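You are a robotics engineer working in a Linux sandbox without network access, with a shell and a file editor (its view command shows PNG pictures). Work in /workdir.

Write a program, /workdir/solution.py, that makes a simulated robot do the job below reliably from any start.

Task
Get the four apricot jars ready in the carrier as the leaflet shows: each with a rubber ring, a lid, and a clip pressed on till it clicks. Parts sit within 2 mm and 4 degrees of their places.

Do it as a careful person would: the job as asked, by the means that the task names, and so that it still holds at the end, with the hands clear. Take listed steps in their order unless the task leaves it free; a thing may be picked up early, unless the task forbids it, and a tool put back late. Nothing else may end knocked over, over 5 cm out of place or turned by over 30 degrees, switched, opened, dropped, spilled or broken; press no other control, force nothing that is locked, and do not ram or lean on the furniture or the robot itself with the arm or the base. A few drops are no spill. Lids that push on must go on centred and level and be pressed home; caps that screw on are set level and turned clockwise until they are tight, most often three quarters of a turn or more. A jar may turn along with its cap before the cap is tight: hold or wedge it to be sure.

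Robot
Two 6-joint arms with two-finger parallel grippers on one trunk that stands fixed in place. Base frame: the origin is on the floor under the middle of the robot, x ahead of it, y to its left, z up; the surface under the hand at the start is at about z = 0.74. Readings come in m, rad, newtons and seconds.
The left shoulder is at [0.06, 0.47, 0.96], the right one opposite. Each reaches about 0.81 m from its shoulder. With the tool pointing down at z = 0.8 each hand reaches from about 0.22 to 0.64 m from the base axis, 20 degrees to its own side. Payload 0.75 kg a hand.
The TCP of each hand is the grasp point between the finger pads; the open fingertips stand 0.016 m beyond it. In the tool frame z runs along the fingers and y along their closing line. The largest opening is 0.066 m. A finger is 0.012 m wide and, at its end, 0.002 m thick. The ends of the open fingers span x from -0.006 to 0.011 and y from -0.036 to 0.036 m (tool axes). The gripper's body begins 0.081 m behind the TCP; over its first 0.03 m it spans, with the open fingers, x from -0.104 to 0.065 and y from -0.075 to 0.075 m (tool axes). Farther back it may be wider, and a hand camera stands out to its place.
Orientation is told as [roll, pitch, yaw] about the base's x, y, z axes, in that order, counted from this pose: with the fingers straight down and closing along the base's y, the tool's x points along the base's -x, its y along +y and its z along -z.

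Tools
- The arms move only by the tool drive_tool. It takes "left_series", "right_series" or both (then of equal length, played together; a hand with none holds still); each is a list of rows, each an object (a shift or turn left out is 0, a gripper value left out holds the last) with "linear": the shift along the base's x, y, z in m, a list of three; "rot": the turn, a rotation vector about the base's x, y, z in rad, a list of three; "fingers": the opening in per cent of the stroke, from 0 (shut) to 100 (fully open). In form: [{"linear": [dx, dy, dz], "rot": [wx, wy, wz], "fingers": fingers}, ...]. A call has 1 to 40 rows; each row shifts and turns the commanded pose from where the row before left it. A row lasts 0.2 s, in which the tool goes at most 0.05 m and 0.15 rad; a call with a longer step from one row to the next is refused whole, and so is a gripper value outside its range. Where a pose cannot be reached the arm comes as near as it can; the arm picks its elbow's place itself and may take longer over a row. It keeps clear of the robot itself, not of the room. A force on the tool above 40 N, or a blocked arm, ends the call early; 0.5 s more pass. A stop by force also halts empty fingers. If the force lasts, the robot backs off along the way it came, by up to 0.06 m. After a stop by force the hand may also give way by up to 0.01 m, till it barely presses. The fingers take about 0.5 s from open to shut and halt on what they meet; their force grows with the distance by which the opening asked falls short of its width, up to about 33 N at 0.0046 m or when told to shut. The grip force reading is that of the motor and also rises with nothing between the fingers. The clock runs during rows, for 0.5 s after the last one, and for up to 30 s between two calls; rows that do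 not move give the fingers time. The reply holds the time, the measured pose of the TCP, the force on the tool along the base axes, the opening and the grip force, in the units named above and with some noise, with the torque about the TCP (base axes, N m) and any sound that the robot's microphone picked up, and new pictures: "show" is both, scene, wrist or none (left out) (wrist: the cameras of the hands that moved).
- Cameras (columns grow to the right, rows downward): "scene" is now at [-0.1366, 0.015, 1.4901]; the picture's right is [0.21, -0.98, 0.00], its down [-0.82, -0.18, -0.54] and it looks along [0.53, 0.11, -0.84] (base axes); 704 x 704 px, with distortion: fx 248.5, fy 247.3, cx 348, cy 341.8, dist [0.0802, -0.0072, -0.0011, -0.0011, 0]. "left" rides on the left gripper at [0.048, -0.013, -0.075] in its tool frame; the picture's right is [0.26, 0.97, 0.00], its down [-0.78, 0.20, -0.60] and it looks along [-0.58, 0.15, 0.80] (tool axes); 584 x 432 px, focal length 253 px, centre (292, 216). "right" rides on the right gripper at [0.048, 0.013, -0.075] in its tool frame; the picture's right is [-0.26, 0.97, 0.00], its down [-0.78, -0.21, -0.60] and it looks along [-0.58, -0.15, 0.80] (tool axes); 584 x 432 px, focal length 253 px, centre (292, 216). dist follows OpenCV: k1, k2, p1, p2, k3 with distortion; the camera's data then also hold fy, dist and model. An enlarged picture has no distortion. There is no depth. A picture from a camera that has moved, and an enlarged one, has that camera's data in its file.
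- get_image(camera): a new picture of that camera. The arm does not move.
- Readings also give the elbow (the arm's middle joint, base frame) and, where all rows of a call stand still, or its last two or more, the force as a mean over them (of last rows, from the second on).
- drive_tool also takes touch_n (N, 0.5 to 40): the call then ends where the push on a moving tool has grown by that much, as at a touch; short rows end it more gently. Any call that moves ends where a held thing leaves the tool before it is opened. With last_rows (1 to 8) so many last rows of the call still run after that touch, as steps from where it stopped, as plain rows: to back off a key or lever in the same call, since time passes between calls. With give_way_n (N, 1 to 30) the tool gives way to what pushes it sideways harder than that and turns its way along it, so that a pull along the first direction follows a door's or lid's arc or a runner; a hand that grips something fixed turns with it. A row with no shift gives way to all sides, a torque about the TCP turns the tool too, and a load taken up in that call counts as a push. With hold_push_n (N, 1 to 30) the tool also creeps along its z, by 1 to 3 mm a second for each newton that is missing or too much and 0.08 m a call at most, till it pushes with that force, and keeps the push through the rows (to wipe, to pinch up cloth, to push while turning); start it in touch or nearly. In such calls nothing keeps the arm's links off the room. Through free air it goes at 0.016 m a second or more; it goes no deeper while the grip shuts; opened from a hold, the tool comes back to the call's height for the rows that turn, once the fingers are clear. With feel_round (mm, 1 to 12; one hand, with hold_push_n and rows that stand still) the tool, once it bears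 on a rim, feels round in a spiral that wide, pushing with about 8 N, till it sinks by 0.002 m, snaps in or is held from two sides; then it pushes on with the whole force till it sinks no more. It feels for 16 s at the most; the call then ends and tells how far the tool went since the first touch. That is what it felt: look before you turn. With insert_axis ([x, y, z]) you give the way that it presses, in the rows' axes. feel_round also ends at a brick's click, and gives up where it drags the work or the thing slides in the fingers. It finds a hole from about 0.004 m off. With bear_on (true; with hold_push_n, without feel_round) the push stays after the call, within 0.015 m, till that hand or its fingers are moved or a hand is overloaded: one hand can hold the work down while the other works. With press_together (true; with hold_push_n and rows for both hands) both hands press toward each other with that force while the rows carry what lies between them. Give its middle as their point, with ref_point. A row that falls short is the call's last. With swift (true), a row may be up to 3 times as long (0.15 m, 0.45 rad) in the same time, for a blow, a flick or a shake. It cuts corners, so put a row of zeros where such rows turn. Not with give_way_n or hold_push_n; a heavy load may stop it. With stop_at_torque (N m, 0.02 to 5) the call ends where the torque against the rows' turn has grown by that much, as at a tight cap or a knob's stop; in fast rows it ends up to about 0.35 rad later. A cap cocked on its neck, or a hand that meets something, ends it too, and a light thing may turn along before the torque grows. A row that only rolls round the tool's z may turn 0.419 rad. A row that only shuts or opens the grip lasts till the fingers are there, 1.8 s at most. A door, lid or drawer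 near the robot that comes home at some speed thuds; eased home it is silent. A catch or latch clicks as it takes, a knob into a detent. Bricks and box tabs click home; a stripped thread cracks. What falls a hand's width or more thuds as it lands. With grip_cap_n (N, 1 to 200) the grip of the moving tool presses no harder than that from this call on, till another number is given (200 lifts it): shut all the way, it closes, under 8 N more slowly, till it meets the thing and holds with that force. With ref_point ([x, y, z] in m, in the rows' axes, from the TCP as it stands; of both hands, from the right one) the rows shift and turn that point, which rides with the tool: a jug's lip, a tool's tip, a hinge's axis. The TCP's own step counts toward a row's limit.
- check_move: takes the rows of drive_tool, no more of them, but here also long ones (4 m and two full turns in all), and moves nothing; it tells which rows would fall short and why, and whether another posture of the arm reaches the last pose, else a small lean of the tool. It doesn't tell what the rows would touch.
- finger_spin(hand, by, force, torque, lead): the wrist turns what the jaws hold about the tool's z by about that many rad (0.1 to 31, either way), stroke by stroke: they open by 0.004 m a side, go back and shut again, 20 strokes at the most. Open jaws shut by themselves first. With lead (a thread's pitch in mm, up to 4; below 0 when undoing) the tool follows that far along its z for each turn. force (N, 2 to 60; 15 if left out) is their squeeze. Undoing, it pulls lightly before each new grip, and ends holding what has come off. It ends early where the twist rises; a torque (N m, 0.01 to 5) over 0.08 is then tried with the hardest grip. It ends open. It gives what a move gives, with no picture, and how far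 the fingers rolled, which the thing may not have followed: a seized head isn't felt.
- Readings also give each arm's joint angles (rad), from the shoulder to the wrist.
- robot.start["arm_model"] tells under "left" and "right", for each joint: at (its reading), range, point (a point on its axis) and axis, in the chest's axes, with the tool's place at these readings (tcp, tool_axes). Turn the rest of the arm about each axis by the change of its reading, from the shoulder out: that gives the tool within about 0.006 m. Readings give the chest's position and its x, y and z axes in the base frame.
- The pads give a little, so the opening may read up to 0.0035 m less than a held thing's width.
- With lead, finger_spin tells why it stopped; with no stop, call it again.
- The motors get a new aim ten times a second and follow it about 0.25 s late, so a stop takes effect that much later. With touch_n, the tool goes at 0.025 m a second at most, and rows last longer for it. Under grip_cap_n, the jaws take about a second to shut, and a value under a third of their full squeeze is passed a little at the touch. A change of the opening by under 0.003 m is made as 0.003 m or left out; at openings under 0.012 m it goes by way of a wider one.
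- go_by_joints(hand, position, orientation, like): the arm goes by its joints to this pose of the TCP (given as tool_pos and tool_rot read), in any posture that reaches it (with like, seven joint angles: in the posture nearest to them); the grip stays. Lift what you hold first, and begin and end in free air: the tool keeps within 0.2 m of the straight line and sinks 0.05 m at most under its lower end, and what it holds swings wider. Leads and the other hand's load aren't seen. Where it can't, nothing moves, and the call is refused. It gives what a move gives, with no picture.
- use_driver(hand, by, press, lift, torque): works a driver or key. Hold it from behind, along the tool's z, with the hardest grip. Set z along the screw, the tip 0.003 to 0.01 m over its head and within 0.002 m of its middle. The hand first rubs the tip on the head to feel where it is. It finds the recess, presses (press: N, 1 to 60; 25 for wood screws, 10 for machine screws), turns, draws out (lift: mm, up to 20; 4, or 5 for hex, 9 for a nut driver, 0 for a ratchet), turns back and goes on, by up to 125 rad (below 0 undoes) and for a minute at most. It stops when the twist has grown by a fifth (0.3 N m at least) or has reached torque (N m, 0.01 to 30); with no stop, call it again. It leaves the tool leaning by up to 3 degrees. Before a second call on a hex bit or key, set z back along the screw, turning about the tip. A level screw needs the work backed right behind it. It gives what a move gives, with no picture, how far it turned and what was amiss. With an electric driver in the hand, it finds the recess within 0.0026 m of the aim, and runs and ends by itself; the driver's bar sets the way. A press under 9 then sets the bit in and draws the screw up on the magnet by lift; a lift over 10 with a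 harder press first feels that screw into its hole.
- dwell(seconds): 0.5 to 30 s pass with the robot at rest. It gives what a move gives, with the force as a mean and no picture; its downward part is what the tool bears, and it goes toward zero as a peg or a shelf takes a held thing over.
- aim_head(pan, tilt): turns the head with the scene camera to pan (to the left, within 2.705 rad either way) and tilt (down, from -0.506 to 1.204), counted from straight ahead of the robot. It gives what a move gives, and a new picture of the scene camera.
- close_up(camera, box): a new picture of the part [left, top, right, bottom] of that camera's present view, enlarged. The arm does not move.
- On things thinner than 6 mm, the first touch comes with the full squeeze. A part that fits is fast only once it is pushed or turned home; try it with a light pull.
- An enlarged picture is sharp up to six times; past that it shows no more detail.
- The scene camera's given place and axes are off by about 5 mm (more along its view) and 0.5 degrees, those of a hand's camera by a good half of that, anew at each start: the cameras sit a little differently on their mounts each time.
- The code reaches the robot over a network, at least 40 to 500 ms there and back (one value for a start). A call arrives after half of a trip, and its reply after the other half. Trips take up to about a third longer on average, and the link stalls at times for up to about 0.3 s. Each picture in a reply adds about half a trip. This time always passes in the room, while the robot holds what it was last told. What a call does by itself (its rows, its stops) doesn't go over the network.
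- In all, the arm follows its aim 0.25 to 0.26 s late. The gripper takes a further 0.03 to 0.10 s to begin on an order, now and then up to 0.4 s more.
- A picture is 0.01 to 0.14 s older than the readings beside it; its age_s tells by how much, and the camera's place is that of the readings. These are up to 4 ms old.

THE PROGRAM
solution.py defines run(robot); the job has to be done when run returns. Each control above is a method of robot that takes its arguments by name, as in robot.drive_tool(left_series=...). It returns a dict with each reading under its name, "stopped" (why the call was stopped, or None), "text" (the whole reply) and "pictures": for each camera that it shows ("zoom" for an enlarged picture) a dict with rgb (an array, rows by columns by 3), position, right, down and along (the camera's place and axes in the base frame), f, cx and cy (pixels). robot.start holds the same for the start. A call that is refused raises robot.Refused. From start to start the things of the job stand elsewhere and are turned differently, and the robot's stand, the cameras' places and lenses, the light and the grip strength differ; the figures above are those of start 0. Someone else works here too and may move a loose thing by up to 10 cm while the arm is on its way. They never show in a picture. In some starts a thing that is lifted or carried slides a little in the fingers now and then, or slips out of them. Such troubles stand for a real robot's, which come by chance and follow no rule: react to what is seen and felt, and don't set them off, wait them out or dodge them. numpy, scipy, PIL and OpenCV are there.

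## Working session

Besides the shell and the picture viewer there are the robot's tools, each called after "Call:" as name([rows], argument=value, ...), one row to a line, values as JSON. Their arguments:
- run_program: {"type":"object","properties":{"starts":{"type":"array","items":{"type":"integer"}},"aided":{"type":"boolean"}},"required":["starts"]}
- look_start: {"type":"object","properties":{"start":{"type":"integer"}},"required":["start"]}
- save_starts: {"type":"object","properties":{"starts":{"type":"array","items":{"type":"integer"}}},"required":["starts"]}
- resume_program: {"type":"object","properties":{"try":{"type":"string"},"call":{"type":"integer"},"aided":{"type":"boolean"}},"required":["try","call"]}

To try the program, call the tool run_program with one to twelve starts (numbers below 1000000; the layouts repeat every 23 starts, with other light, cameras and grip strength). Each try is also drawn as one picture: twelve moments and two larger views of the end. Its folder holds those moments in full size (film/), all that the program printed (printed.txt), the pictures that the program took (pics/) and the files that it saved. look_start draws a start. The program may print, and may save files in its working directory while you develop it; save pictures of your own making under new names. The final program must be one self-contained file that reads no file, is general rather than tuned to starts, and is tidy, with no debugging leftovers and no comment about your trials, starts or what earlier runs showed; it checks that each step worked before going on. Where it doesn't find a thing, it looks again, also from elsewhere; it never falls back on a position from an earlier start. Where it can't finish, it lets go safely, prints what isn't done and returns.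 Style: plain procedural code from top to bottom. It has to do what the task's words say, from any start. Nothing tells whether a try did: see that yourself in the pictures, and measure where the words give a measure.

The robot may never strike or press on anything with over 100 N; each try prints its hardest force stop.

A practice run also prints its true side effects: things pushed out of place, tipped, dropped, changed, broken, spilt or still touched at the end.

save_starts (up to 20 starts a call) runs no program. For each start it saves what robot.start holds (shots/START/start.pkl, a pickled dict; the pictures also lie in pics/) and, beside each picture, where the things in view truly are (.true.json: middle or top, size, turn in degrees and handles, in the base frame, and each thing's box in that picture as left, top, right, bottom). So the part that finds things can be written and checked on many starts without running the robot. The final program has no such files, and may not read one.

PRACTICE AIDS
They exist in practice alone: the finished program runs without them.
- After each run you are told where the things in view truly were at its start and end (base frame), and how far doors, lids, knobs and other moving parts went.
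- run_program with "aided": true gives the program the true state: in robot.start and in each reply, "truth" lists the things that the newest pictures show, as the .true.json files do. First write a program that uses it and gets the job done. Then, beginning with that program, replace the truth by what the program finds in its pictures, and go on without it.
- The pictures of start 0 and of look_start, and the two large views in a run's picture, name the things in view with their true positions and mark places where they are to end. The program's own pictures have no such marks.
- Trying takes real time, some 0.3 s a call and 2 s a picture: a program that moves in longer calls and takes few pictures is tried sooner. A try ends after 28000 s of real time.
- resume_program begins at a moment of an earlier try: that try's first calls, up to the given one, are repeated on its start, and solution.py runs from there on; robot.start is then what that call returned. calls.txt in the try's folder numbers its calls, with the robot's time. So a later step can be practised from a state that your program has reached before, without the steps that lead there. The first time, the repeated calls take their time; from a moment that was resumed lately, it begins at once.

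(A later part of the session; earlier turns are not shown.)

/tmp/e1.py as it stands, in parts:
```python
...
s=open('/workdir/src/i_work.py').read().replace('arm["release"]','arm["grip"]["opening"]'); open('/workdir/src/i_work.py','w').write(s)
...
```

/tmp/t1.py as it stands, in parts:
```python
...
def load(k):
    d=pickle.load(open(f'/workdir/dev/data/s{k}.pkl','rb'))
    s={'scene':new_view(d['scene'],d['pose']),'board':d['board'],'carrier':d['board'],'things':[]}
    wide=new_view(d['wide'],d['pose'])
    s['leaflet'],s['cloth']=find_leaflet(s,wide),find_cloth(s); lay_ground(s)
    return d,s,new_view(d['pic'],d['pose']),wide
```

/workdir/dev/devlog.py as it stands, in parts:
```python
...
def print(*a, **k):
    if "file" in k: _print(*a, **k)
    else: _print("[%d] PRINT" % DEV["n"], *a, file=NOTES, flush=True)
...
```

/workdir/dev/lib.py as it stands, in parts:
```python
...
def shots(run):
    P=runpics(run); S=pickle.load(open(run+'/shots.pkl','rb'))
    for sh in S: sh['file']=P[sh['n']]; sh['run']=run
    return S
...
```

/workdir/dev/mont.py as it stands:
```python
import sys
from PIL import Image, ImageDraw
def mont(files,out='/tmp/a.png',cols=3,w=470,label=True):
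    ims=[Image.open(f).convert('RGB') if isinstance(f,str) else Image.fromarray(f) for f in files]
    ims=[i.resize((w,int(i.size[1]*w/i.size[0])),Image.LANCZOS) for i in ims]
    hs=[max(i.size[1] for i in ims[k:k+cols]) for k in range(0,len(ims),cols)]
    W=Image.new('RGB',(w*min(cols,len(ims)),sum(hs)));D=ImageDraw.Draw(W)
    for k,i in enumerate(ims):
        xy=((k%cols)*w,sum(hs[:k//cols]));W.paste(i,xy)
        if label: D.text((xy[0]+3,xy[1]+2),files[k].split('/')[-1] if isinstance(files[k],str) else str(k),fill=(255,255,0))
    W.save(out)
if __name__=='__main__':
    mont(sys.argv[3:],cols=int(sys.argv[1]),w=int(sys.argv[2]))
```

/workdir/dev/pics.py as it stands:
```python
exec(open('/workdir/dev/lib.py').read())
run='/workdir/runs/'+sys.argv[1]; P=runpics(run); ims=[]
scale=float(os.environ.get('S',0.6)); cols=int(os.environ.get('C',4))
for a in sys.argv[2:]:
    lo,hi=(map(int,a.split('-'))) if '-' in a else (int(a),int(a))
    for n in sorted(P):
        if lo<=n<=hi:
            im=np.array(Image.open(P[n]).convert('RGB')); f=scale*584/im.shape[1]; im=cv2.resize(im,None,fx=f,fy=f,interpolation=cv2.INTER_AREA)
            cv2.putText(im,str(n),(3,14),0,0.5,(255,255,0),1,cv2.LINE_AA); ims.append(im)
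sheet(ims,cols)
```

```bash
cd /workdir; for r in runs/039_*; do echo "== $r"; grep -E "PRINT" $r/notes.txt | cut -c1-150 | awk '{k=$0; sub(/^\[[0-9]+\] /,"",k); if(k!=p) print; p=k}'; done
```

```text
== runs/039_start47
[267] PRINT Setback: the jar is not seen in the hand
[416] PRINT Setback: stopped in row 9 (right hand): the held thing left the tool; the commanded pose is now the measured one
[854] PRINT All four jars are ready in the carrier.
== runs/039_start48
[242] PRINT Setback: no grip reaches the jar in its pocket
[312] PRINT Setback: stopped in row 22 (left hand): the held thing left the tool; the commanded pose is now the measured one
[352] PRINT Setback: the ring is not where it seemed to be
[527] PRINT Setback: no ring is found
[1043] PRINT Not done: the near left pocket has no ring; the near left pocket has no lid; the near left pocket has no clip
== runs/039_start50
[416] PRINT Setback: the lid is not where it seemed to be
[750] PRINT All four jars are ready in the carrier.
== runs/039_start54
[865] PRINT All four jars are ready in the carrier.
== runs/039_start55
[231] PRINT Setback: the ring does not go into its place
[333] PRINT Setback: the ring does not sit right
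[385] PRINT Setback: stopped in row 17 (right hand): the held thing left the tool; the commanded pose is now the measured one
[1017] PRINT Setback: the clip is no longer there
[1103] PRINT All four jars are ready in the carrier.
== runs/039_start56
[131] PRINT Setback: the jar does not go into its place
[193] PRINT Setback: stopped in row 13 (left hand): the held thing left the tool; the commanded pose is now the measured one
[940] PRINT All four jars are ready in the carrier.
== runs/039_start57
[603] PRINT Setback: the fingers missed the clip
[787] PRINT All four jars are ready in the carrier.
== runs/039_start58
[708] PRINT Setback: no grip reaches the jar in its pocket
[896] PRINT All four jars are ready in the carrier.
== runs/039_start59
[791] PRINT Setback: no grip reaches the jar in its pocket
[1003] PRINT All four jars are ready in the carrier.
== runs/039_start63
[121] PRINT Setback: stopped in row 8 (right hand): the held thing left the tool; the commanded pose is now the measured one
[163] PRINT Setback: the jar is not where it seemed to be
[417] PRINT Setback: the ring does not sit right
[1010] PRINT Setback: the lid is not seen under the clip
[1170] PRINT Not done: the near right lid is off its place; the near right clip is off its place
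== runs/039_start65
[253] PRINT Setback: the ring does not go into its place
[360] PRINT Setback: the ring does not sit right
[430] PRINT Setback: stopped in row 22 (right hand): the held thing left the tool; the commanded pose is now the measured one
[460] PRINT Setback: the ring does not sit right
[696] PRINT Setback: no grip reaches the jar in its pocket
[906] PRINT All four jars are ready in the carrier.
== runs/039_start66
[655] PRINT Setback: no grip reaches the jar in its pocket
[661] PRINT Setback: no grip reaches the clip
[681] PRINT Setback: no grip reaches the jar in its pocket
[764] PRINT Setback: no grip reaches the clip
[873] PRINT Not done: the near left pocket has no clip
```

```bash
cd /workdir; S=1.0 C=3 python3 dev/pics.py 039_start48 315-317; cp /tmp/a.png /tmp/b.png; ls runs/039_start48/pics | grep -E "^(31|32)"
```

```text
313_zoom.json
313_zoom.png
315_zoom.json
315_zoom.png
316_zoom.json
316_zoom.png
317_zoom.json
317_zoom.png
320_zoom.json
320_zoom.png
324_zoom.json
324_zoom.png
```

```bash
cd /workdir; sed -n 1,60p dev/lib.py; sed -n 305,325p runs/039_start48/calls.txt | cut -c1-200
```

```text
import glob, pickle, json, sys, os
exec("".join(open(f).read() for f in sorted(glob.glob('/workdir/src/[a-z]_*.py'))))
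np.set_printoptions(precision=4, suppress=True, linewidth=170)
def note(*a,quiet=False): pass
where=vs=shot=mm=lambda *a:''
from PIL import Image
sys.path.insert(0,'/workdir/dev')
from mont import mont
def loadpic(f):
    c=json.load(open(f.replace('.png','.json')))
    c['rgb']=np.array(Image.open(f).convert('RGB'))
    return c
def runpics(run):
    L=pickle.load(open(run+'/log.pkl','rb')); F=[f for f in sorted(glob.glob(run+'/pics/*.png'),key=lambda f:int(os.path.basename(f).split('_')[0])) if not os.path.basename(f).startswith('000')]
    N=[d['n'] for d in L for _ in range(d['npics'])]
    return dict(zip(N,F[len(F)-len(N):]))
def shots(run):
    P=runpics(run); S=pickle.load(open(run+'/shots.pkl','rb'))
    for sh in S: sh['file']=P[sh['n']]; sh['run']=run
    return S
def view_of(sh,hidden=True):
    w=new_view(loadpic(sh['file']),sh['cam']); w['tool']=sh['tool']
    if hidden: w['hidden']=np.unpackbits(sh['hidden'])[:w['hidden'].size].reshape(w['hidden'].shape)
    return w
def draw(view,items,scale=1,box=None,label=None,step=1):
    im=np.ascontiguousarray(view['image'].clip(0,255).astype(np.uint8))
    im[view['hidden']>0]=im[view['hidden']>0]//2+np.array([0,0,80],np.uint8)
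    o=np.zeros(2)
    if box is not None:
        b=np.round(box).astype(int); pad=cv2.copyMakeBorder(im,2000,2000,2000,2000,cv2.BORDER_CONSTANT); im=np.ascontiguousarray(pad[b[1]+2000:b[3]+2000,b[0]+2000:b[2]+2000]); o=b[:2]
    im=cv2.resize(im,None,fx=scale,fy=scale,interpolation=cv2.INTER_CUBIC)
    for shape,pose in items:
        e=outline_in(view,shape,pose); at,n=trace(view,e,pose)
        idx,nn,off,_=match_edges(view,e,pose,1.5); ok=np.zeros(len(e),bool); ok[idx]=np.abs(off)<0.9
        for p,g in zip(at[::step].clip(-999,9999),ok[::step]): cv2.circle(im,tuple(np.round(((p-o)*scale-0.5)*4).astype(int)),4,(0,255,0) if g else (255,0,255),-1,cv2.LINE_AA,2)
    if label: cv2.putText(im,str(label),(3,12),0,0.4,(255,255,0),1,cv2.LINE_AA)
    return im
def sheet(ims,cols,path='/tmp/a.png'):
    h=max(i.shape[0] for i in ims); w=max(i.shape[1] for i in ims); rows=-(-len(ims)//cols); out=np.zeros((rows*h,cols*w,3),np.uint8)
    for k,i in enumerate(ims): out[k//cols*h:k//cols*h+i.shape[0],k%cols*w:k%cols*w+i.shape[1]]=i
    Image.fromarray(out).save(path)
305 630.6 s drive_tool
306 630.8 s close_up
307 632.4 s drive_tool
308 633.8 s drive_tool
309 635.1 s drive_tool
310 637.0 s drive_tool
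311 643.0 s drive_tool
312 643.8 s go_by_joints
313 644.9 s drive_tool
314 649.6 s drive_tool
315 649.8 s close_up
316 650.0 s close_up
317 650.2 s close_up
318 652.5 s go_by_joints
319 657.8 s drive_tool
320 658.0 s close_up
321 667.1 s drive_tool
322 669.1 s drive_tool
323 669.2 s close_up
324 670.9 s drive_tool
325 673.1 s drive_tool
```

View /tmp/b.png

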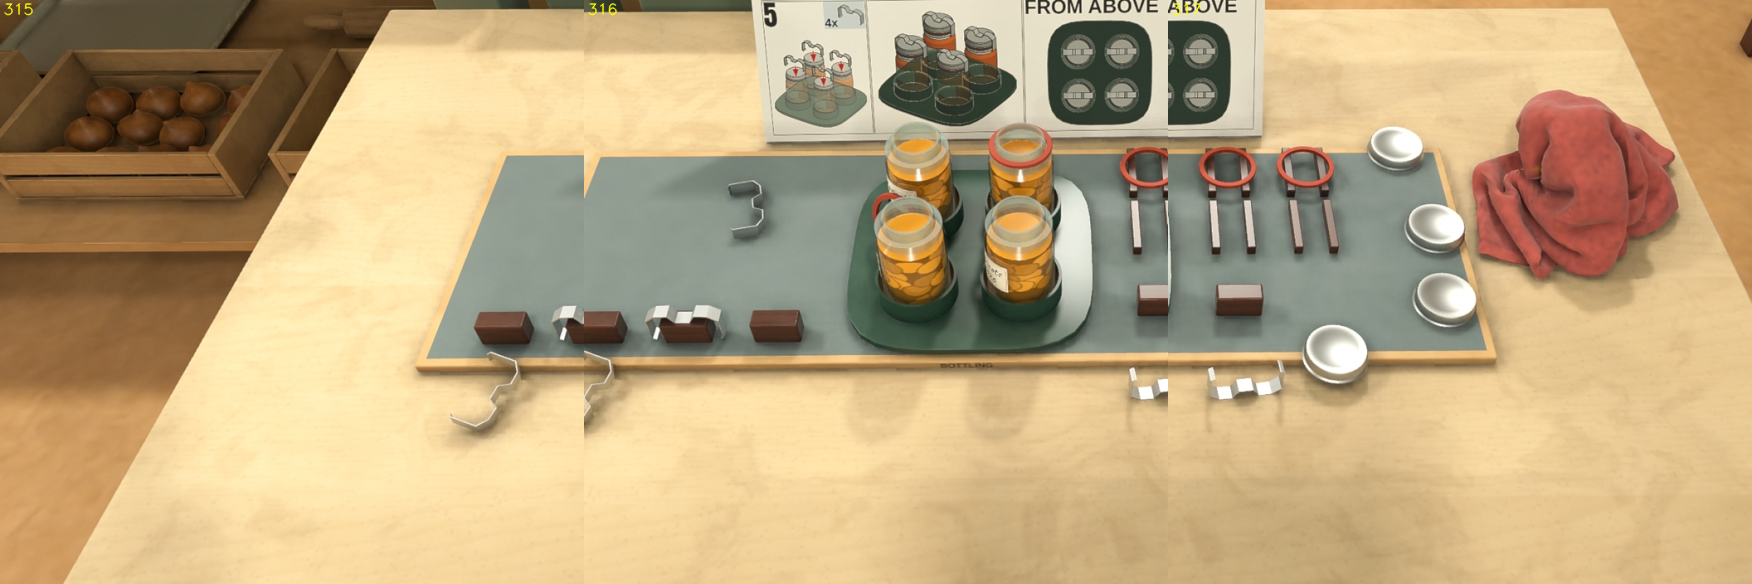

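```bash
cd /workdir; cat > dev/drops.py <<'E'
import pickle, glob, sys, numpy as np, os
N={"jar":"apricot","ring":"rubber","lid":"lid","clip":"clip"}
for run in sorted(glob.glob('/workdir/runs/0%s*'%sys.argv[1])):
    try: L=pickle.load(open(run+'/log.pkl','rb')); S=pickle.load(open(run+'/shots.pkl','rb'))
    except Exception as e: continue
    for i,d in enumerate(L):
        if d.get('stopped') and 'left the tool' in d['stopped']:
            h='left' if d['load']['left'] else 'right'; k=d['load'][h]
            if not k: continue
            j=i
            while j>0 and L[j-1]['load'][h]: j-=1
            t0=[x for x in L[:j] if 'time_s' in x][-1]
            before=[s for s in S if s['n']<L[j]['n']]; after=[s for s in S if s['n']>d['n']]
            if not before or not after: print(os.path.basename(run),d['n'],k,'?'); continue
            b=[t for t in before[-1]['truth'] if N[k] in t['name']]; a=[t for t in after[0]['truth'] if N[k] in t['name']]
            new=[t for t in a if all(np.linalg.norm(np.array(t['centre'])-u['centre'])>0.004 for u in b)]
            print(os.path.basename(run),d['n'],k,h,'from',np.round(t0[h+'_tool_pos'],2),'stop',np.round(d[h+'_tool_pos'],2),'dt %.0f'%(d['time_s']-t0['time_s']),'->',[(t['centre'],round(t['tilt'])) for t in new], 'carrier y',after[0]['origin'][1])
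E
python3 dev/drops.py ""
```

```text
031_start9 276 jar left from [0.76 0.48 0.78] stop [0.75 0.48 0.82] dt 7 -> [([0.746, 0.48, 0.768], 90)] carrier y 0.125
036_start25 89 jar left from [0.53 0.35 0.82] stop [0.49 0.35 0.95] dt 5 -> [([0.635, 0.363, 0.798], 0), ([0.551, 0.399, 0.778], 90)] carrier y 0.075
036_start25 827 clip right from [ 0.39 -0.09  0.76] stop [0.32 0.15 0.78] dt 9 -> [] carrier y 0.075
039_start47 415 ring right from [ 0.66 -0.21  0.78] stop [ 0.57 -0.12  0.92] dt 6 -> [([0.564, -0.193, 0.761], 180)] carrier y -0.025
039_start48 311 ring left from [0.32 0.02 0.75] stop [0.53 0.1  0.95] dt 8 -> [([0.554, 0.14, 0.783], 105)] carrier y 0.075
039_start55 384 ring right from [ 0.57 -0.07  0.77] stop [ 0.48 -0.06  0.86] dt 7 -> [([0.516, -0.029, 0.764], 29)] carrier y 0.125
039_start56 192 jar left from [0.53 0.32 0.82] stop [0.58 0.15 0.92] dt 6 -> [([0.487, 0.221, 0.79], 73)] carrier y 0.025
039_start63 120 jar right from [ 0.33 -0.01  0.8 ] stop [ 0.31 -0.03  0.92] dt 5 -> [([0.306, -0.026, 0.789], 0)] carrier y 0.025
039_start65 429 ring right from [ 0.63 -0.04  0.78] stop [0.32 0.05 0.79] dt 7 -> [([0.325, 0.069, 0.742], 0)] carrier y 0.125
```

```bash
cd /workdir; for r in 65 63 58 55; do echo "== $r"; grep -E "SEAT (lid|clip)|recentre (lid|clip)|inspect lid|base lid" runs/039_start$r/notes.txt | cut -c1-150 | sed 's/tilt 0 yaw//'; done
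```

```text
== 65
[510] inspect lid (0.2 0.4) 0.0 TRUE (-0.0 0.0 -0.2)  40
[514] SEAT lid 0 0.95 (0.2 0.2) tw 0.0 jar (-0.7 -0.5) TRUE (-0.0 0.0 -0.2)  40 jar (-1.0 1.0 0.0)
[565] inspect lid (0.7 0.4) 0.0 TRUE (-0.0 0.0 -0.2)  112
[569] SEAT lid 1 0.85 (-0.3 0.6) tw 0.0 jar (0.2 -0.3) TRUE (-0.0 0.0 -0.2)  112 jar (1.0 0.0 0.0)
[594] inspect lid (0.9 0.0) 0.0 TRUE (-1.0 0.0 -0.2)  -127
[598] SEAT lid 2 0.96 (0.4 -1.0) tw 0.0 jar (-1.3 0.5) TRUE (-1.0 0.0 -0.2)  -127 jar (-1.0 0.0 0.0)
[654] inspect lid (1.3 0.2) 0.0 TRUE (-0.0 1.0 -0.2)  134
[658] SEAT lid 3 0.91 (-0.3 1.1) tw 0.0 jar (0.7 -0.5) TRUE (-0.0 1.0 -0.2)  134 jar (1.0 0.0 0.0)
[672] base lid 0.74 26 (-0.1 -0.0 -0.0) err (-0.2 -0.3 0.2) tilt 0/0 
[696] SEAT clip 0 0.73 (-0.1 -0.1) tw 0.4 jar (-0.5 1.2) TRUE ? jar (-0.0 1.0 0.0)
[713] base lid 0.75 33 (-0.1 0.0 -0.0) err (0.1 0.4 0.2) tilt 0/0 
[736] SEAT clip 1 0.71 (0.2 -0.3) tw 0.6 jar (0.9 0.2) TRUE (1.0 0.0 0.1)  90 jar (1.0 0.0 0.0)
[780] base lid 0.94 51 (-0.3 0.1 0.0) err (0.2 -0.3 0.2) tilt 0/0 
[799] SEAT clip 2 0.71 (-0.3 0.5) tw 0.1 jar (-0.6 1.5) TRUE (-1.0 1.0 0.1)  -90 jar (-1.0 1.0 0.0)
[807] recentre clip 2 (0.6 -0.6 0.0) twist 0.1 left tilt 0 closing [-0. -1.] offset (-0.0 0.0) F [-1.  0. -0.] open 56.5
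[815] SEAT clip 2 0.73 (-0.3 0.5) tw 0.4 jar (-0.7 0.7) TRUE (-1.0 1.0 0.1)  -90 jar (-1.0 1.0 0.0)
[890] base lid 0.84 47 (-0.5 -0.2 -0.1) err (0.1 -0.3 0.1) tilt 0/0 
[906] SEAT clip 3 0.75 (0.2 -0.6) tw 0.3 jar (-0.0 0.0) TRUE (-0.0 0.0 0.1)  90 jar (-0.0 0.0 0.0)
== 63
[470] inspect lid (1.0 0.5) 0.0 TRUE (-2.0 -1.0 -0.2)  -90
[474] SEAT lid 0 0.88 (-0.2 -0.3) tw 0.0 jar (-1.3 -0.6) TRUE (-2.0 -1.0 -0.2)  -90 jar (-1.0 -1.0 0.0)
[485] recentre lid 0 (1.2 0.7 0.0) twist 0.0 right tilt 43 closing [-0.5   0.87] offset (-0.2 -0.3) F [2. 2. 0.] open 53.8
[495] SEAT lid 0 0.87 (-1.4 -0.8) tw 0.0 jar (-0.0 -0.0) TRUE (-1.0 -1.0 -0.2)  -90 jar (-1.0 0.0 0.0)
[505] recentre lid 0 (0.4 -0.2 -0.0) twist 0.0 right tilt 48 closing [-0.86  0.5 ] offset (-1.4 -0.8) F [ 1. -0. -0.] open 54.1
[519] SEAT lid 0 0.87 (-0.0 -0.2) tw 0.0 jar (-0.0 -0.0) TRUE (-0.0 0.0 -0.2)  -90 jar (-0.0 0.0 0.0)
[544] inspect lid (1.0 0.2) 0.0 TRUE (-2.0 -1.0 -0.2)  133
[548] SEAT lid 1 0.85 (-0.6 -0.6) tw 0.0 jar (-1.2 -0.7) TRUE (-2.0 -1.0 -0.2)  133 jar (-1.0 -1.0 0.0)
[557] recentre lid 1 (0.5 0.0 0.0) twist 0.0 left tilt 30 closing [0.71 0.71] offset (-0.6 -0.6) F [-2.  2.  0.] open 53.8
[569] SEAT lid 1 0.87 (-1.1 -0.2) tw 0.0 jar (-0.0 -0.0) TRUE (-1.0 0.0 -0.2)  133 jar (-1.0 0.0 0.0)
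[594] inspect lid (0.4 0.1) 0.0 TRUE (-0.0 0.0 -0.2)  28
[598] SEAT lid 2 0.59 (-0.1 0.4) tw 0.0 jar (0.1 -0.7) TRUE (-0.0 0.0 -0.2)  28 jar (-0.0 -1.0 0.0)
[601] inspect lid (0.8 0.0) 0.0 TRUE (-0.0 0.0 -0.2)  28
[605] SEAT lid 2 0.58 (-2.0 1.2) tw 0.0 jar (0.1 -0.7) TRUE (-0.0 0.0 -0.2)  28 jar (-0.0 -1.0 0.0)
[611] recentre lid 2 (0.3 0.5 0.0) twist 0.0 right tilt 22 closing [-0.86  0.5 ] offset (-2.0 1.2) F [5. 6. 0.] open 54.3
[620] SEAT lid 2 0.64 (-3.3 0.2) tw 0.0 jar (-0.0 -0.0) TRUE (-0.0 0.0 -0.2)  27 jar (-0.0 0.0 0.0)
[629] recentre lid 2 (0.8 -0.0 0.0) twist 0.0 right tilt 28 closing [ 1.   -0.01] offset (-3.3 0.2) F [ 1. -0. -0.] open 54.3
[648] recentre lid 2 (0.9 0.0 0.0) twist 0.0 right tilt 28 closing [1. 0.] offset (-3.2 0.2) F [-2. -1. -0.] open 54.1
[663] recentre lid 2 (0.5 -0.0 0.0) twist 0.0 right tilt 28 closing [ 1.   -0.01] offset (-3.8 -0.0) F [4. 2. 1.] open 54.1
[674] SEAT lid 2 0.63 (-3.1 -0.7) tw 0.0 jar (-0.0 -0.0) TRUE (-0.0 -1.0 -0.2)  25 jar (-0.0 -1.0 0.0)
[688] recentre lid 2 (0.0 0.0 0.0) twist 0.0 left tilt 30 closing [0.96 0.26] offset (-3.1 -0.7) F [ 7. -7.  2.] open 54.3
[699] SEAT lid 2 0.65 (-3.3 1.8) tw 0.0 jar (-0.0 -0.0) TRUE (-1.0 2.0 -0.2)  28 jar (-0.0 1.0 0.0)
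[706] recentre lid 2 (0.4 -0.2 0.0) twist 0.0 right tilt 22 closing [-0.86  0.5 ] offset (-3.3 1.8) F [ 4.  5. -0.] open 54.3
[721] SEAT lid 2 0.67 (-4.1 -0.7) tw 0.0 jar (-0.0 -0.0) TRUE (-2.0 -1.0 -0.2)  38 jar (-1.0 -1.0 0.0)
[728] recentre lid 2 (-0.2 -0.1 0.0) twist 0.0 left tilt 30 closing [0.96 0.27] offset (-4.1 -0.7) F [-0. -1.  1.] open 54.1
[737] SEAT lid 2 0.64 (-4.3 0.0) tw 0.0 jar (-0.0 -0.0) TRUE (-1.0 -1.0 -0.2)  39 jar (-1.0 0.0 0.0)
[745] recentre lid 2 (0.5 -0.0 0.0) twist 0.0 right tilt 28 closing [ 1. -0.] offset (-4.3 0.0) F [-0.  0. -0.] open 54.3
[753] SEAT lid 2 0.63 (-2.9 0.1) tw 0.0 jar (-0.0 0.0) TRUE (-0.0 -1.0 -0.2)  38 jar (-0.0 0.0 0.0)
[759] recentre lid 2 (0.5 -0.0 0.0) twist 0.0 right tilt 28 closing [ 1.   -0.01] offset (-2.9 0.1) F [ 3.  4. -0.] open 54.3
[768] SEAT lid 2 0.80 (-0.7 -1.8) tw 0.0 jar (-0.0 -0.0) TRUE (-1.0 -2.0 -0.2)  38 jar (-1.0 -1.0 0.0)
[791] inspect lid (1.2 0.2) 0.0 TRUE (-1.0 1.0 -0.2)  -120
[795] SEAT lid 2 0.65 (-3.6 -1.8) tw 0.0 jar (-0.0 -0.0) TRUE (-1.0 -2.0 -0.2)  38 jar (-1.0 -1.0 0.0)
[795] SEAT lid 3 0.86 (-0.4 -0.3) tw 0.0 jar (-0.8 0.9) TRUE (-1.0 1.0 -0.2)  -120 jar (-1.0 1.0 0.0)
[802] recentre lid 2 (-0.1 -0.1 0.0) twist 0.0 left tilt 30 closing [0.86 0.5 ] offset (-3.6 -1.8) F [ 7. -8.  0.] open 54.0
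[810] SEAT lid 2 0.62 (-2.7 0.4) tw 0.0 jar (-0.0 -0.0) TRUE (-0.0 0.0 -0.2)  38 jar (1.0 0.0 0.0)
[818] recentre lid 2 (0.8 -0.2 0.0) twist 0.0 right tilt 22 closing [-0.97  0.26] offset (-2.7 0.4) F [6. 5. 0.] open 53.6
[838] recentre lid 2 (0.7 0.0 0.0) twist 0.0 right tilt 28 closing [1. 0.] offset (-2.6 -0.2) F [-5. -4.  0.] open 54.3
[850] SEAT lid 2 0.64 (-3.2 -1.0) tw 0.0 jar (-0.0 0.0) TRUE (-0.0 -2.0 -0.2)  39 jar (-0.0 -1.0 0.0)
[858] recentre lid 2 (0.4 0.1 0.0) twist 0.0 left tilt 30 closing [0.97 0.26] offset (-3.2 -1.0) F [ 4. -3.  1.] open 54.1
[871] SEAT lid 2 0.61 (-3.1 -0.1) tw 0.0 jar (-0.0 0.0) TRUE (-0.0 -1.0 -0.2)  39 jar (-0.0 0.0 0.0)
[880] recentre lid 2 (1.1 -0.0 0.0) twist 0.0 right tilt 28 closing [ 1. -0.] offset (-3.1 -0.1) F [-1. -1. -0.] open 54.3
[891] SEAT lid 2 0.65 (-3.2 -0.8) tw 0.0 jar (-0.0 -0.0) TRUE (-1.0 -1.0 -0.2)  40 jar (-0.0 -1.0 0.0)
[899] recentre lid 2 (0.1 0.0 0.0) twist 0.0 left tilt 30 closing [0.96 0.26] offset (-3.2 -0.8) F [ 4. -4.  0.] open 54.1
[909] SEAT lid 2 0.61 (-3.6 -1.7) tw 0.0 jar (-0.0 0.0) TRUE (-1.0 -2.0 -0.2)  39 jar (-1.0 -1.0 0.0)
[924] base lid 0.83 40 (-0.8 0.3 0.0) err (-0.8 0.0 0.2) tilt 0/0 
[944] SEAT clip 0 0.68 (-0.0 0.1) tw 0.2 jar (-0.8 0.2) TRUE ? jar (-1.0 0.0 0.0)
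[944] SEAT lid 2 0.64 (-4.2 -1.1) tw 0.0 jar (-0.0 -0.0) TRUE (-1.0 -2.0 -0.2)  39 jar (-1.0 -1.0 0.0)
[958] base lid 0.88 51 (-0.1 0.3 0.0) err (-0.2 -0.1 0.2) tilt 0/0 
[978] SEAT clip 1 0.72 (0.5 0.1) tw 0.8 jar (-1.6 0.1) TRUE (-1.0 0.0 0.1)  90 jar (-1.0 0.0 0.0)
[987] recentre clip 1 (1.6 -0.6 0.0) twist 0.8 left tilt 38 closing [-0. -1.] offset (-0.0 0.0) F [-4.  4.  1.] open 56.6
[1010] base lid 0.45 33 (2.2 -1.0 -0.2) err (-1.2 -0.2 0.0) tilt 0/0 
[1036] base lid 0.53 39 (3.5 -0.9 -0.0) err (0.2 -0.1 0.2) tilt 0/0 
[1056] SEAT clip 2 0.72 (2.2 0.5) tw 0.0 jar (1.5 -0.7) TRUE (1.0 -1.0 0.1)  90 jar (1.0 -1.0 0.0)
[1064] recentre clip 2 (-1.6 0.8 0.0) twist 0.0 right tilt 30 closing [-0.87  0.5 ] offset (-0.0 -0.0) F [-1. -0.  1.] open 57.0
[1130] base lid 0.76 29 (-0.4 0.1 -0.0) err (-0.5 0.5 0.2) tilt 0/0 
[1150] SEAT clip 3 0.71 (0.3 0.1) tw -0.3 jar (-1.4 0.4) TRUE (-1.0 0.0 0.1)  -90 jar (-1.0 0.0 0.0)
[1159] recentre clip 3 (0.6 -0.8 0.0) twist -0.3 left tilt 15 closing [0.87 0.5 ] offset (-0.0 0.0) F [ 3. -2.  1.] open 57.2
[1170] SEAT clip 3 0.75 (0.3 0.1) tw 0.1 jar (-0.4 -0.4) TRUE (-0.0 -1.0 0.1)  -90 jar (-0.0 -1.0 0.0)
== 58
[487] inspect lid (1.0 0.6) 0.0 TRUE (-2.0 0.0 -0.2)  0
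[491] SEAT lid 0 0.96 (-0.6 -0.7) tw 0.0 jar (-1.4 0.4) TRUE (-2.0 0.0 -0.2)  0 jar (-1.0 0.0 0.0)
[497] recentre lid 0 (1.2 -0.6 0.0) twist 0.0 left tilt 43 closing [0.71 0.71] offset (-0.6 -0.7) F [ 0. -1.  0.] open 53.6
[561] inspect lid (0.2 0.1) 0.0 TRUE (-2.0 0.0 -0.2)  -15
[565] SEAT lid 1 0.92 (0.0 -0.3) tw 0.0 jar (-1.6 0.4) TRUE (-2.0 0.0 -0.2)  -15 jar (-1.0 1.0 0.0)
[595] inspect lid (1.6 0.2) 0.0 TRUE (-2.0 1.0 -0.2)  15
[599] SEAT lid 2 0.94 (-1.0 -0.0) tw 0.0 jar (-0.6 0.7) TRUE (-2.0 1.0 -0.2)  15 jar (-1.0 1.0 0.0)
[608] recentre lid 2 (0.1 -0.7 0.0) twist 0.0 left tilt 28 closing [-1. -0.] offset (-1.0 -0.0) F [ 0.  0. -0.] open 53.9
[621] SEAT lid 2 0.95 (-1.3 -0.9) tw 0.0 jar (-0.0 0.0) TRUE (-1.0 -1.0 -0.2)  16 jar (-1.0 -1.0 0.0)
[631] recentre lid 2 (0.4 0.2 -0.0) twist 0.0 left tilt 22 closing [0.87 0.5 ] offset (-1.3 -0.9) F [ 2. -2.  0.] open 53.8
[642] SEAT lid 2 0.94 (-0.9 0.9) tw 0.0 jar (-0.0 0.0) TRUE (-1.0 1.0 -0.2)  17 jar (-1.0 0.0 0.0)
[668] inspect lid (1.3 0.1) 0.0 TRUE (-1.0 0.0 -0.2)  -30
[672] SEAT lid 3 0.93 (-0.6 -0.9) tw 0.0 jar (-0.1 0.8) TRUE (-1.0 0.0 -0.2)  -30 jar (-1.0 0.0 0.0)
[689] base lid 0.89 39 (-0.2 0.1 -0.0) err (-0.4 -0.1 0.2) tilt 0/0 
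[708] SEAT clip 0 0.70 (0.1 0.4) tw 0.1 jar (-0.7 -1.2) TRUE (-0.0 -1.0 0.1)  90 jar (-0.0 -1.0 0.0)
[717] recentre lid 1 (1.2 -0.6 0.0) twist 0.0 left tilt 43 closing [0.86 0.5 ] offset (-0.0 -0.4) F [ 3. -1.  2.] open 54.1
[730] SEAT lid 1 0.90 (-1.6 -1.0) tw 0.0 jar (0.0 -0.0) TRUE (-2.0 -1.0 -0.2)  -15 jar (-1.0 0.0 0.0)
[739] recentre lid 1 (0.3 0.1 0.0) twist 0.0 left tilt 28 closing [-0.87 -0.5 ] offset (-1.6 -1.0) F [ 4. -2.  0.] open 54.0
[751] SEAT lid 1 0.91 (-1.4 -0.1) tw 0.0 jar (0.0 -0.0) TRUE (-1.0 0.0 -0.2)  -16 jar (-1.0 0.0 0.0)
[765] base lid 0.73 30 (-0.1 0.3 0.0) err (-0.5 -0.1 0.2) tilt 0/0 
[783] SEAT clip 1 0.71 (0.7 0.1) tw -0.0 jar (-1.1 -1.1) TRUE (-1.0 -1.0 0.1)  90 jar (-1.0 -1.0 0.0)
[794] recentre clip 1 (0.5 0.9 0.0) twist -0.0 left tilt 30 closing [0.97 0.26] offset (0.0 -0.0) F [-2.  0. -0.] open 56.8
[807] SEAT clip 1 0.73 (0.7 0.1) tw -0.1 jar (-0.7 0.5) TRUE (-1.0 1.0 0.1)  90 jar (-1.0 1.0 0.0)
[823] base lid 0.85 44 (0.2 -0.0 0.0) err (0.2 -0.4 0.2) tilt 0/0 
[844] SEAT clip 2 0.72 (0.5 -0.4) tw 0.4 jar (-0.7 -0.1) TRUE ? jar (-1.0 0.0 0.0)
[859] base lid 0.83 39 (-0.3 -0.1 -0.0) err (-0.1 -0.4 0.2) tilt 0/0 
[877] SEAT clip 3 0.75 (0.3 0.4) tw -0.4 jar (-1.4 -1.1) TRUE (-1.0 -1.0 0.1)  90 jar (-1.0 -1.0 0.0)
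[887] recentre clip 3 (1.1 1.3 -0.0) twist -0.4 left tilt 15 closing [-0.71  0.7 ] offset (0.0 0.0) F [-2.  2.  0.] open 56.8
== 55
[557] inspect lid (0.8 0.3) 0.0 TRUE (-0.0 0.0 -0.2)  -58
[561] SEAT lid 0 0.94 (-0.5 -0.1) tw 0.0 jar (-0.2 -0.6) TRUE (-0.0 0.0 -0.2)  -58 jar (-0.0 0.0 0.0)
[622] inspect lid (1.6 0.0) 0.0 TRUE (-2.0 1.0 -0.2)  135
[626] SEAT lid 1 0.96 (-1.5 -0.0) tw 0.0 jar (-0.7 0.2) TRUE (-2.0 1.0 -0.2)  135 jar (-1.0 0.0 0.0)
[635] recentre lid 1 (1.7 -0.2 0.0) twist 0.0 left tilt 28 closing [-1. -0.] offset (-1.5 -0.0) F [-2.  0.  0.] open 54.0
[651] SEAT lid 1 0.96 (-0.3 1.0) tw 0.0 jar (-0.0 0.0) TRUE (-0.0 1.0 -0.2)  136 jar (-0.0 1.0 0.0)
[675] inspect lid (1.1 0.0) 0.0 TRUE (-1.0 0.0 -0.2)  -14
[679] SEAT lid 2 0.95 (-1.0 -0.4) tw 0.0 jar (-0.2 -0.5) TRUE (-1.0 0.0 -0.2)  -14 jar (-0.0 0.0 0.0)
[738] inspect lid (1.5 0.2) 0.0 TRUE (-1.0 -1.0 -0.2)  -164
[742] SEAT lid 3 0.94 (-0.5 -1.4) tw 0.0 jar (-0.4 -0.4) TRUE (-1.0 -1.0 -0.2)  -164 jar (-0.0 -1.0 0.0)
[749] recentre lid 3 (0.4 0.3 0.0) twist 0.0 left tilt 0 closing [0.26 0.97] offset (-0.5 -1.4) F [ 4. -3.  0.] open 54.2
[766] SEAT lid 3 0.95 (-1.3 -1.9) tw 0.0 jar (-0.0 0.0) TRUE (-1.0 -2.0 -0.2)  -164 jar (-1.0 -1.0 0.0)
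[773] recentre lid 3 (0.2 0.4 0.0) twist 0.0 left tilt 0 closing [0.5  0.87] offset (-1.3 -1.9) F [ 6. -4. -0.] open 54.2
[786] SEAT lid 3 0.96 (-1.1 -0.7) tw 0.0 jar (-0.0 0.0) TRUE (-1.0 0.0 -0.2)  -164 jar (-1.0 0.0 0.0)
[800] base lid 0.87 55 (-0.5 -0.0 -0.1) err (-0.9 -0.5 0.0) tilt 0/0 
[824] SEAT clip 0 0.67 (0.2 -0.0) tw 1.4 jar (-1.8 -0.1) TRUE (-1.0 0.0 0.1)  91 jar (-1.0 0.0 0.0)
[834] recentre clip 0 (1.2 0.1 -0.0) twist 1.4 left tilt 38 closing [-1. -0.] offset (-0.0 0.0) F [ 2. -2. -0.] open 56.8
[849] SEAT clip 0 0.71 (0.2 -0.0) tw -0.0 jar (-0.1 -0.4) TRUE (-0.0 0.0 0.1)  90 jar (-0.0 0.0 0.0)
[866] base lid 0.72 31 (0.1 -0.1 0.0) err (0.0 0.1 0.2) tilt 0/0 
[881] SEAT clip 1 0.73 (0.2 -0.5) tw 0.3 jar (-1.5 0.6) TRUE ? jar (-1.0 1.0 0.0)
[892] recentre clip 1 (1.1 -0.8 0.0) twist 0.3 left tilt 15 closing [0.86 0.5 ] offset (-0.0 0.0) F [ 8. -4. -0.] open 57.3
[903] SEAT clip 1 0.73 (0.2 -0.5) tw -0.1 jar (-1.0 -0.2) TRUE ? jar (-1.0 0.0 0.0)
[903] SEAT lid 3 0.95 (-2.4 0.1) tw 0.0 jar (-0.0 0.0) TRUE (-2.0 0.0 -0.2)  -165 jar (-1.0 0.0 0.0)
[913] recentre lid 3 (0.7 0.0 0.0) twist 0.0 left tilt 0 closing [1. 0.] offset (-2.4 0.1) F [ 1. -0.  1.] open 53.7
[926] SEAT lid 3 0.95 (-1.2 -0.4) tw 0.0 jar (-0.0 -0.0) TRUE (-1.0 0.0 -0.2)  -164 jar (-0.0 0.0 0.0)
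[940] base lid 0.51 38 (0.0 -0.3 -0.3) err (0.1 -0.9 -0.1) tilt 0/0 
[959] SEAT clip 2 0.72 (0.5 0.1) tw 0.5 jar (-1.4 -0.0) TRUE (-1.0 0.0 0.1)  90 jar (-1.0 0.0 0.0)
[969] recentre clip 2 (1.4 0.0 -0.0) twist 0.5 left tilt 15 closing [ 0.97 -0.25] offset (0.0 0.0) F [ 2. -1.  0.] open 57.3
[977] SEAT clip 2 0.75 (0.5 0.1) tw -0.1 jar (-0.2 1.0) TRUE (-0.0 1.0 0.1)  90 jar (-0.0 1.0 0.0)
[1037] base lid 0.85 47 (-0.5 -0.2 -0.1) err (-0.4 -0.4 0.1) tilt 0/0 
[1062] SEAT clip 3 0.75 (0.6 0.2) tw 0.7 jar (-0.8 -1.1) TRUE (-0.0 -1.0 0.1)  91 jar (-0.0 -1.0 0.0)
[1071] recentre clip 3 (0.2 1.1 -0.0) twist 0.7 left tilt 0 closing [-1.   -0.01] offset (-0.0 0.0) F [ 3. -2. -0.] open 56.5
[1081] SEAT clip 3 0.76 (0.6 0.2) tw -0.5 jar (-1.4 0.4) TRUE (-1.0 1.0 0.1)  90 jar (-1.0 1.0 0.0)
[1089] recentre clip 3 (0.9 -0.4 -0.0) twist -0.5 left tilt 15 closing [1. 0.] offset (-0.0 0.0) F [ 0. -2.  0.] open 56.8
[1103] SEAT clip 3 0.72 (0.6 0.2) tw -0.5 jar (-1.1 -0.2) TRUE (-1.0 0.0 0.1)  90 jar (-1.0 0.0 0.0)
```

```bash
cd /workdir; S=1.0 C=3 python3 dev/pics.py 039_start66 764 771 762; cat src/e_shapes.py
```

```text
# ---------------------------------------------------------------- the shapes of things
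#
# Each thing has a shape, for finding it in pictures, and a body: points all over it, for keeping clear of it.

CELL = 0.0015


def box_body(centre, half, step=CELL):
    """Points on the top of a box."""
    return centre + np.stack(grid(*[np.linspace(-h, h, int(2 * h / step) + 2) for h in half[:2]], [half[2]]), 1)


def round_body(profile):
    """Points on the surface that a profile of radii and heights sweeps out about the z axis."""
    rows = [np.linspace(a, b, int(np.hypot(*np.subtract(a, b)) / CELL) + 2) for a, b in zip(profile, profile[1:])]
    return np.vstack([radius * spokes(int(7 * radius / CELL) + 1) + height * Z for radius, height in np.vstack(rows)])


# The board's frame has its origin on the mat, under the middle of the carrier.
TABLE = -0.0092
MAT_NEAR, MAT_FAR, MAT_SIDE, MAT_BORDER = -0.1068, 0.1363, 0.3717, 0.007
CARRIER_HALF, POCKET_FLOOR = 0.108, 0.008
POCKETS = [np.array([x, y, POCKET_FLOOR]) for x in (0.045, -0.045) for y in (-0.045, 0.045)]
POCKET_NAMES = ("far right", "far left", "near right", "near left")
POCKET_INNER, POCKET_OUTER, POCKET_DEPTH = 0.0321, 0.0351, 0.0215
BLOCK_HALF = np.array([0.0083, 0.0193, 0.0114])
BLOCKS = [np.array([x, y, BLOCK_HALF[2]]) for x, y in ((-0.085, 0.16), (-0.085, 0.235), (-0.085, 0.31), (-0.06, -0.165))]
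RAIL_HALF = np.array([0.0295, 0.0038, 0.0046])
RAILS = [np.array([x, y + side, RAIL_HALF[2]])
         for x in (0.033, 0.105) for y in (-0.165, -0.24) for side in (-0.016, 0.016)]


def carrier_shape(eye):
    rim = np.vstack([circle_edge(POCKET_INNER, POCKET_DEPTH, LIGHTER), circle_edge(POCKET_OUTER, POCKET_DEPTH, -LIGHTER)])
    return np.vstack([rim + np.r_[pocket, np.zeros(8)] for pocket in POCKETS])


def board_shape(eye):
    corners = [(MAT_NEAR, -MAT_SIDE, 0), (MAT_NEAR, MAT_SIDE, 0), (MAT_FAR, MAT_SIDE, 0), (MAT_FAR, -MAT_SIDE, 0)]
    edges = [line_edge(a, b, out, WARMER, 0.007)
             for a, b, out in zip(corners, corners[1:] + corners[:1], (-X, Y, X, -Y))]
    edges.append(carrier_shape(eye))
    for centres, half in ((BLOCKS, BLOCK_HALF), (RAILS, RAIL_HALF)):
        for centre in centres:
            edges += box_edges(centre, half, eye, COOLER)
    return np.vstack(edges)


def carrier_body():
    wall = round_body([(POCKET_INNER + CELL, POCKET_DEPTH), (POCKET_OUTER, POCKET_DEPTH)])
    return np.vstack([box_body(0, [CARRIER_HALF, CARRIER_HALF, POCKET_FLOOR]), *[wall + pocket for pocket in POCKETS]])


def board_body():
    mat_half = [(MAT_FAR - MAT_NEAR) / 2 + MAT_BORDER, MAT_SIDE + MAT_BORDER, 0]
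    return np.vstack([box_body((MAT_NEAR + MAT_FAR) / 2 * X, mat_half),
                      *[box_body(block, BLOCK_HALF) for block in BLOCKS], *[box_body(rail, RAIL_HALF) for rail in RAILS]])


# The leaflet's frame has its origin in the middle of its lower edge, with z along the card.
LEAFLET_HALF_WIDTH, LEAFLET_HEIGHT, LEAFLET_LEAN = 0.211, 0.302, 30 * DEG
LEAFLET_CORNERS = np.array([[0, y * LEAFLET_HALF_WIDTH, z * LEAFLET_HEIGHT] for y, z in ((1, 0), (-1, 0), (-1, 1), (1, 1))])


def leaflet_shape(eye):
    return np.vstack([line_edge(LEAFLET_CORNERS[k - 1], LEAFLET_CORNERS[k], out, mix, 0.012)
                      for k, (out, mix) in enumerate(((Y, WARMER), (-Z, ANY), (-Y, WARMER), (Z, WARMER)))])


def leaflet_body():
    return box_body(LEAFLET_HEIGHT / 2 * X, [LEAFLET_HEIGHT / 2, LEAFLET_HALF_WIDTH, 0])[:, ::-1]


# A jar's and a lid's frames lie in the middle of their feet, a ring's in its centre. A clip's frame
# lies in the valley of its back, with x along its length.
JAR_RADIUS, JAR_HEIGHT, FRUIT_RADIUS, FRUIT_BOTTOM, FRUIT_TOP = 0.029, 0.098, 0.027, 0.0042, 0.072
FLANGE_RADIUS, FLANGE_TOP, LIP_RADIUS, MOUTH_RADIUS = 0.0274, 0.088, 0.021, 0.0188
RING_INNER, RING_OUTER, RING_HALF = 0.0225, 0.0275, 0.0016
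LID_RADIUS, LID_FOLD, LID_BRIM, LID_HEIGHT = 0.025, 0.0261, 0.0275, 0.0106
CLIP_HALF_WIDTH, CLIP_HALF_THICKNESS = 0.0061, 0.0004
CLIP_SIDE = np.array([[6.1, 0, 0], [11, 0, 8.4], [22.1, 0, 7.9], [30, 0, 2], [30, 0, -20.3], [26.8, 0, -21.8]]) / 1000
CLIP_LINE = np.vstack([CLIP_SIDE[::-1] * [-1, 1, 1], CLIP_SIDE])


def jar_shape(eye):
    above, below, near = eye[2] > JAR_HEIGHT, eye[2] < 0, facing(eye, JAR_RADIUS)
    return np.vstack([*flank_edges(eye, FRUIT_RADIUS, 0.008, 0.066, -WARMER), *flank_edges(eye, JAR_RADIUS, 0.008, 0.068, ANY),
                      circle_edge(FRUIT_RADIUS, FRUIT_BOTTOM, -WARMER, near != below),
                      circle_edge(FRUIT_RADIUS, FRUIT_BOTTOM, LIGHTER, near & below),
                      circle_edge(FRUIT_RADIUS, FRUIT_TOP, -WARMER, near != (eye[2] > FRUIT_TOP)),
                      circle_edge(FLANGE_RADIUS, FLANGE_TOP, ANY, near | above),
                      circle_edge(LIP_RADIUS, JAR_HEIGHT, ANY, near | above), circle_edge(MOUTH_RADIUS, JAR_HEIGHT, ANY, above)])


def potted_jar_shape(eye):
    outline = jar_shape(eye)
    return outline[outline[:, 2] > POCKET_DEPTH + 0.008]


def ring_shape(eye):
    top = RING_HALF * np.sign(eye[2])
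    return np.vstack([circle_edge(RING_OUTER, np.where(facing(eye, RING_OUTER), -top, top), -REDDER),
                      circle_edge(RING_INNER, np.where(facing(eye, RING_INNER), top, -top), REDDER)])


def lid_shape(eye):
    above, near = eye[2] > LID_HEIGHT / 2, facing(eye, LID_RADIUS)
    return np.vstack([circle_edge(LID_RADIUS, LID_HEIGHT, ANY, near | above), circle_edge(LID_FOLD, 0.0014, ANY, near & above),
                      circle_edge(LID_BRIM, 0.0, ANY, near | ~above)])


def clip_edges():
    """The edges of the clip's strip: both corners of both its rims, and the folds across it."""
    outs = np.cross(Y, unit(np.diff(CLIP_LINE, axis=0)))
    rims = [line_edge(start + offset, end + offset, out, ANY, 0.004)
            for side in (-1, 1) for face in (-1, 1) for start, end, out in zip(CLIP_LINE, CLIP_LINE[1:], outs)
            for offset in [side * CLIP_HALF_WIDTH * Y + face * CLIP_HALF_THICKNESS * out]]
    folds = [line_edge(point - CLIP_HALF_WIDTH * Y, point + CLIP_HALF_WIDTH * Y, X + Z, ANY, 0.004) for point in CLIP_LINE]
    return np.vstack(rims + folds)


CLIP_EDGES = clip_edges()


def clip_shape(eye):
    """The strip's edges, but for those whose line of sight passes through the strip."""
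    points, rays = CLIP_EDGES[:, None, :3], eye - CLIP_EDGES[:, None, :3]
    starts, spans = CLIP_LINE[:-1] - points, np.diff(CLIP_LINE, axis=0)
    crossing, on_ray, on_span = [a[..., 2] * b[..., 0] - a[..., 0] * b[..., 2] + 1e-12
                                 for a, b in ((rays, spans), (starts, spans), (starts, rays))]
    through = ((on_ray / crossing > 1e-4) & (np.abs(on_span / crossing - 0.5) < 0.5)
               & (np.abs(points[..., 1] + on_ray / crossing * rays[..., 1]) < CLIP_HALF_WIDTH))
    return np.c_[CLIP_EDGES[:, :10], ~through.any(1)]


def clip_body():
    line = np.vstack([np.linspace(a, b, int(np.linalg.norm(b - a) / CELL) + 2) for a, b in zip(CLIP_LINE, CLIP_LINE[1:])])
    return np.vstack([line + y * Y for y in np.linspace(-CLIP_HALF_WIDTH, CLIP_HALF_WIDTH, 9)])


def turns(count, whole=2 * np.pi):
    return spin(2, np.arange(count) * whole / count)


ON_SIDE, UPSIDE_DOWN = spin(0, np.pi / 2), spin(0, np.pi)

# For each kind of part: its shape, body and centre, the ways in which it may lie about, its weight in
# newtons, the height of its seat over the pocket's floor and the parts that centre it.
KINDS = {
    "jar": {"shape": jar_shape, "least merit": 0.53, "centre": 0.049 * Z, "size": 0.06,
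            "body": round_body([(0, 0), (JAR_RADIUS, 0), (JAR_RADIUS, 0.074), (FLANGE_RADIUS, FLANGE_TOP),
                                (LIP_RADIUS, FLANGE_TOP), (LIP_RADIUS, JAR_HEIGHT), (0, JAR_HEIGHT)]),
            "lies": [turns(1), turns(40) @ ON_SIDE],
            "weight": 2.8, "seat": 0.0, "bases": []},
    "ring": {"shape": ring_shape, "least merit": 0.58, "centre": 0 * Z, "size": 0.033,
             "body": round_body([(RING_INNER, RING_HALF), (RING_OUTER, RING_HALF), (RING_OUTER, -RING_HALF),
                                 (RING_INNER, -RING_HALF)]),
             "lies": [turns(1), turns(8) @ spin(0, 12 * DEG), turns(12) @ spin(0, 25 * DEG)],
             "weight": 0.0, "seat": FLANGE_TOP + RING_HALF, "bases": ["jar"]},
    "lid": {"shape": lid_shape, "least merit": 0.66, "centre": 0.005 * Z, "size": 0.033,
            "body": round_body([(0, 0), (LID_BRIM, 0), (LID_RADIUS, LID_HEIGHT), (0, LID_HEIGHT)]),
            "lies": [turns(1), turns(8) @ spin(0, 11 * DEG), turns(12) @ spin(0, 20 * DEG), turns(1) @ UPSIDE_DOWN],
            "weight": 0.0, "seat": FLANGE_TOP + 0.004, "bases": ["jar"]},
    "clip": {"shape": clip_shape, "least merit": 0.55, "centre": -0.007 * Z, "size": 0.037, "body": clip_body(),
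             "lies": [*[turns(36) @ spin(0, lean * DEG) for lean in (90, 72, 112)],
                      turns(18, np.pi), turns(18, np.pi) @ UPSIDE_DOWN],
             "weight": 0.0, "seat": 0.1035, "bases": ["jar", "lid"]},
}

# Sections of a finger in the tool's frame: z, the span in x, and the span in y counted from the pad.
FINGER = np.array([[15.5, -1.5, 9, 0, 2], [0, -6, 11, 0.5, 6], [-20, -13, 12.5, 3, 15], [-40, -22, 16, 5, 24],
                   [-55, -27, 28, 6, 27], [-75, -20, 20, 7, 27]]) / 1000


def finger_corners(opening):
    return [np.array([[x, side * (opening / 2 + y), z] for z, *spans in FINGER for x in spans[:2] for y in spans[2:]])
            for side in (-1, 1)]


def prism(corners, half_width):
    """Points on the sides of a prism along y, from its corners in x and z (all in millimetres)."""
    rim = np.vstack([np.linspace(a, b, int(np.hypot(*np.subtract(a, b)) / 14) + 1, endpoint=False)
                     for a, b in zip(corners, corners[1:] + corners[:1])])
    return np.array([[x, y, z] for x, z in rim for y in np.linspace(-half_width, half_width, half_width // 8 + 1)]) / 1000


# The gripper's rail, its motor with the wrist, its bracket and its camera, each with some room to spare.
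GRIPPER = np.vstack([prism([(-25, -70), (23, -70), (23, -106), (-25, -106)], 79),
                     prism([(-40, -83), (33, -83), (37, -130), (48, -200), (0, -250), (-48, -200), (-40, -130)], 36),
                     prism([(-40, -104), (-61, -104), (-97, -84), (-115, -115), (-68, -137)], 30),
                     prism([(35, -61), (65, -61), (69, -93), (35, -97)], 30)])


def hand_body(opening):
    heights = np.r_[0.0155:-0.01:-0.004, -0.016:-0.075:-0.009]
    spans = np.transpose([np.interp(-heights, -FINGER[:, 0], FINGER[:, k]) for k in range(1, 5)])
    return np.vstack([[[x, side * (opening / 2 + y), z] for z, span in zip(heights, spans) for side in (-1, 1)
                       for x in np.linspace(*span[:2], 4) for y in span[2:]], GRIPPER])
```

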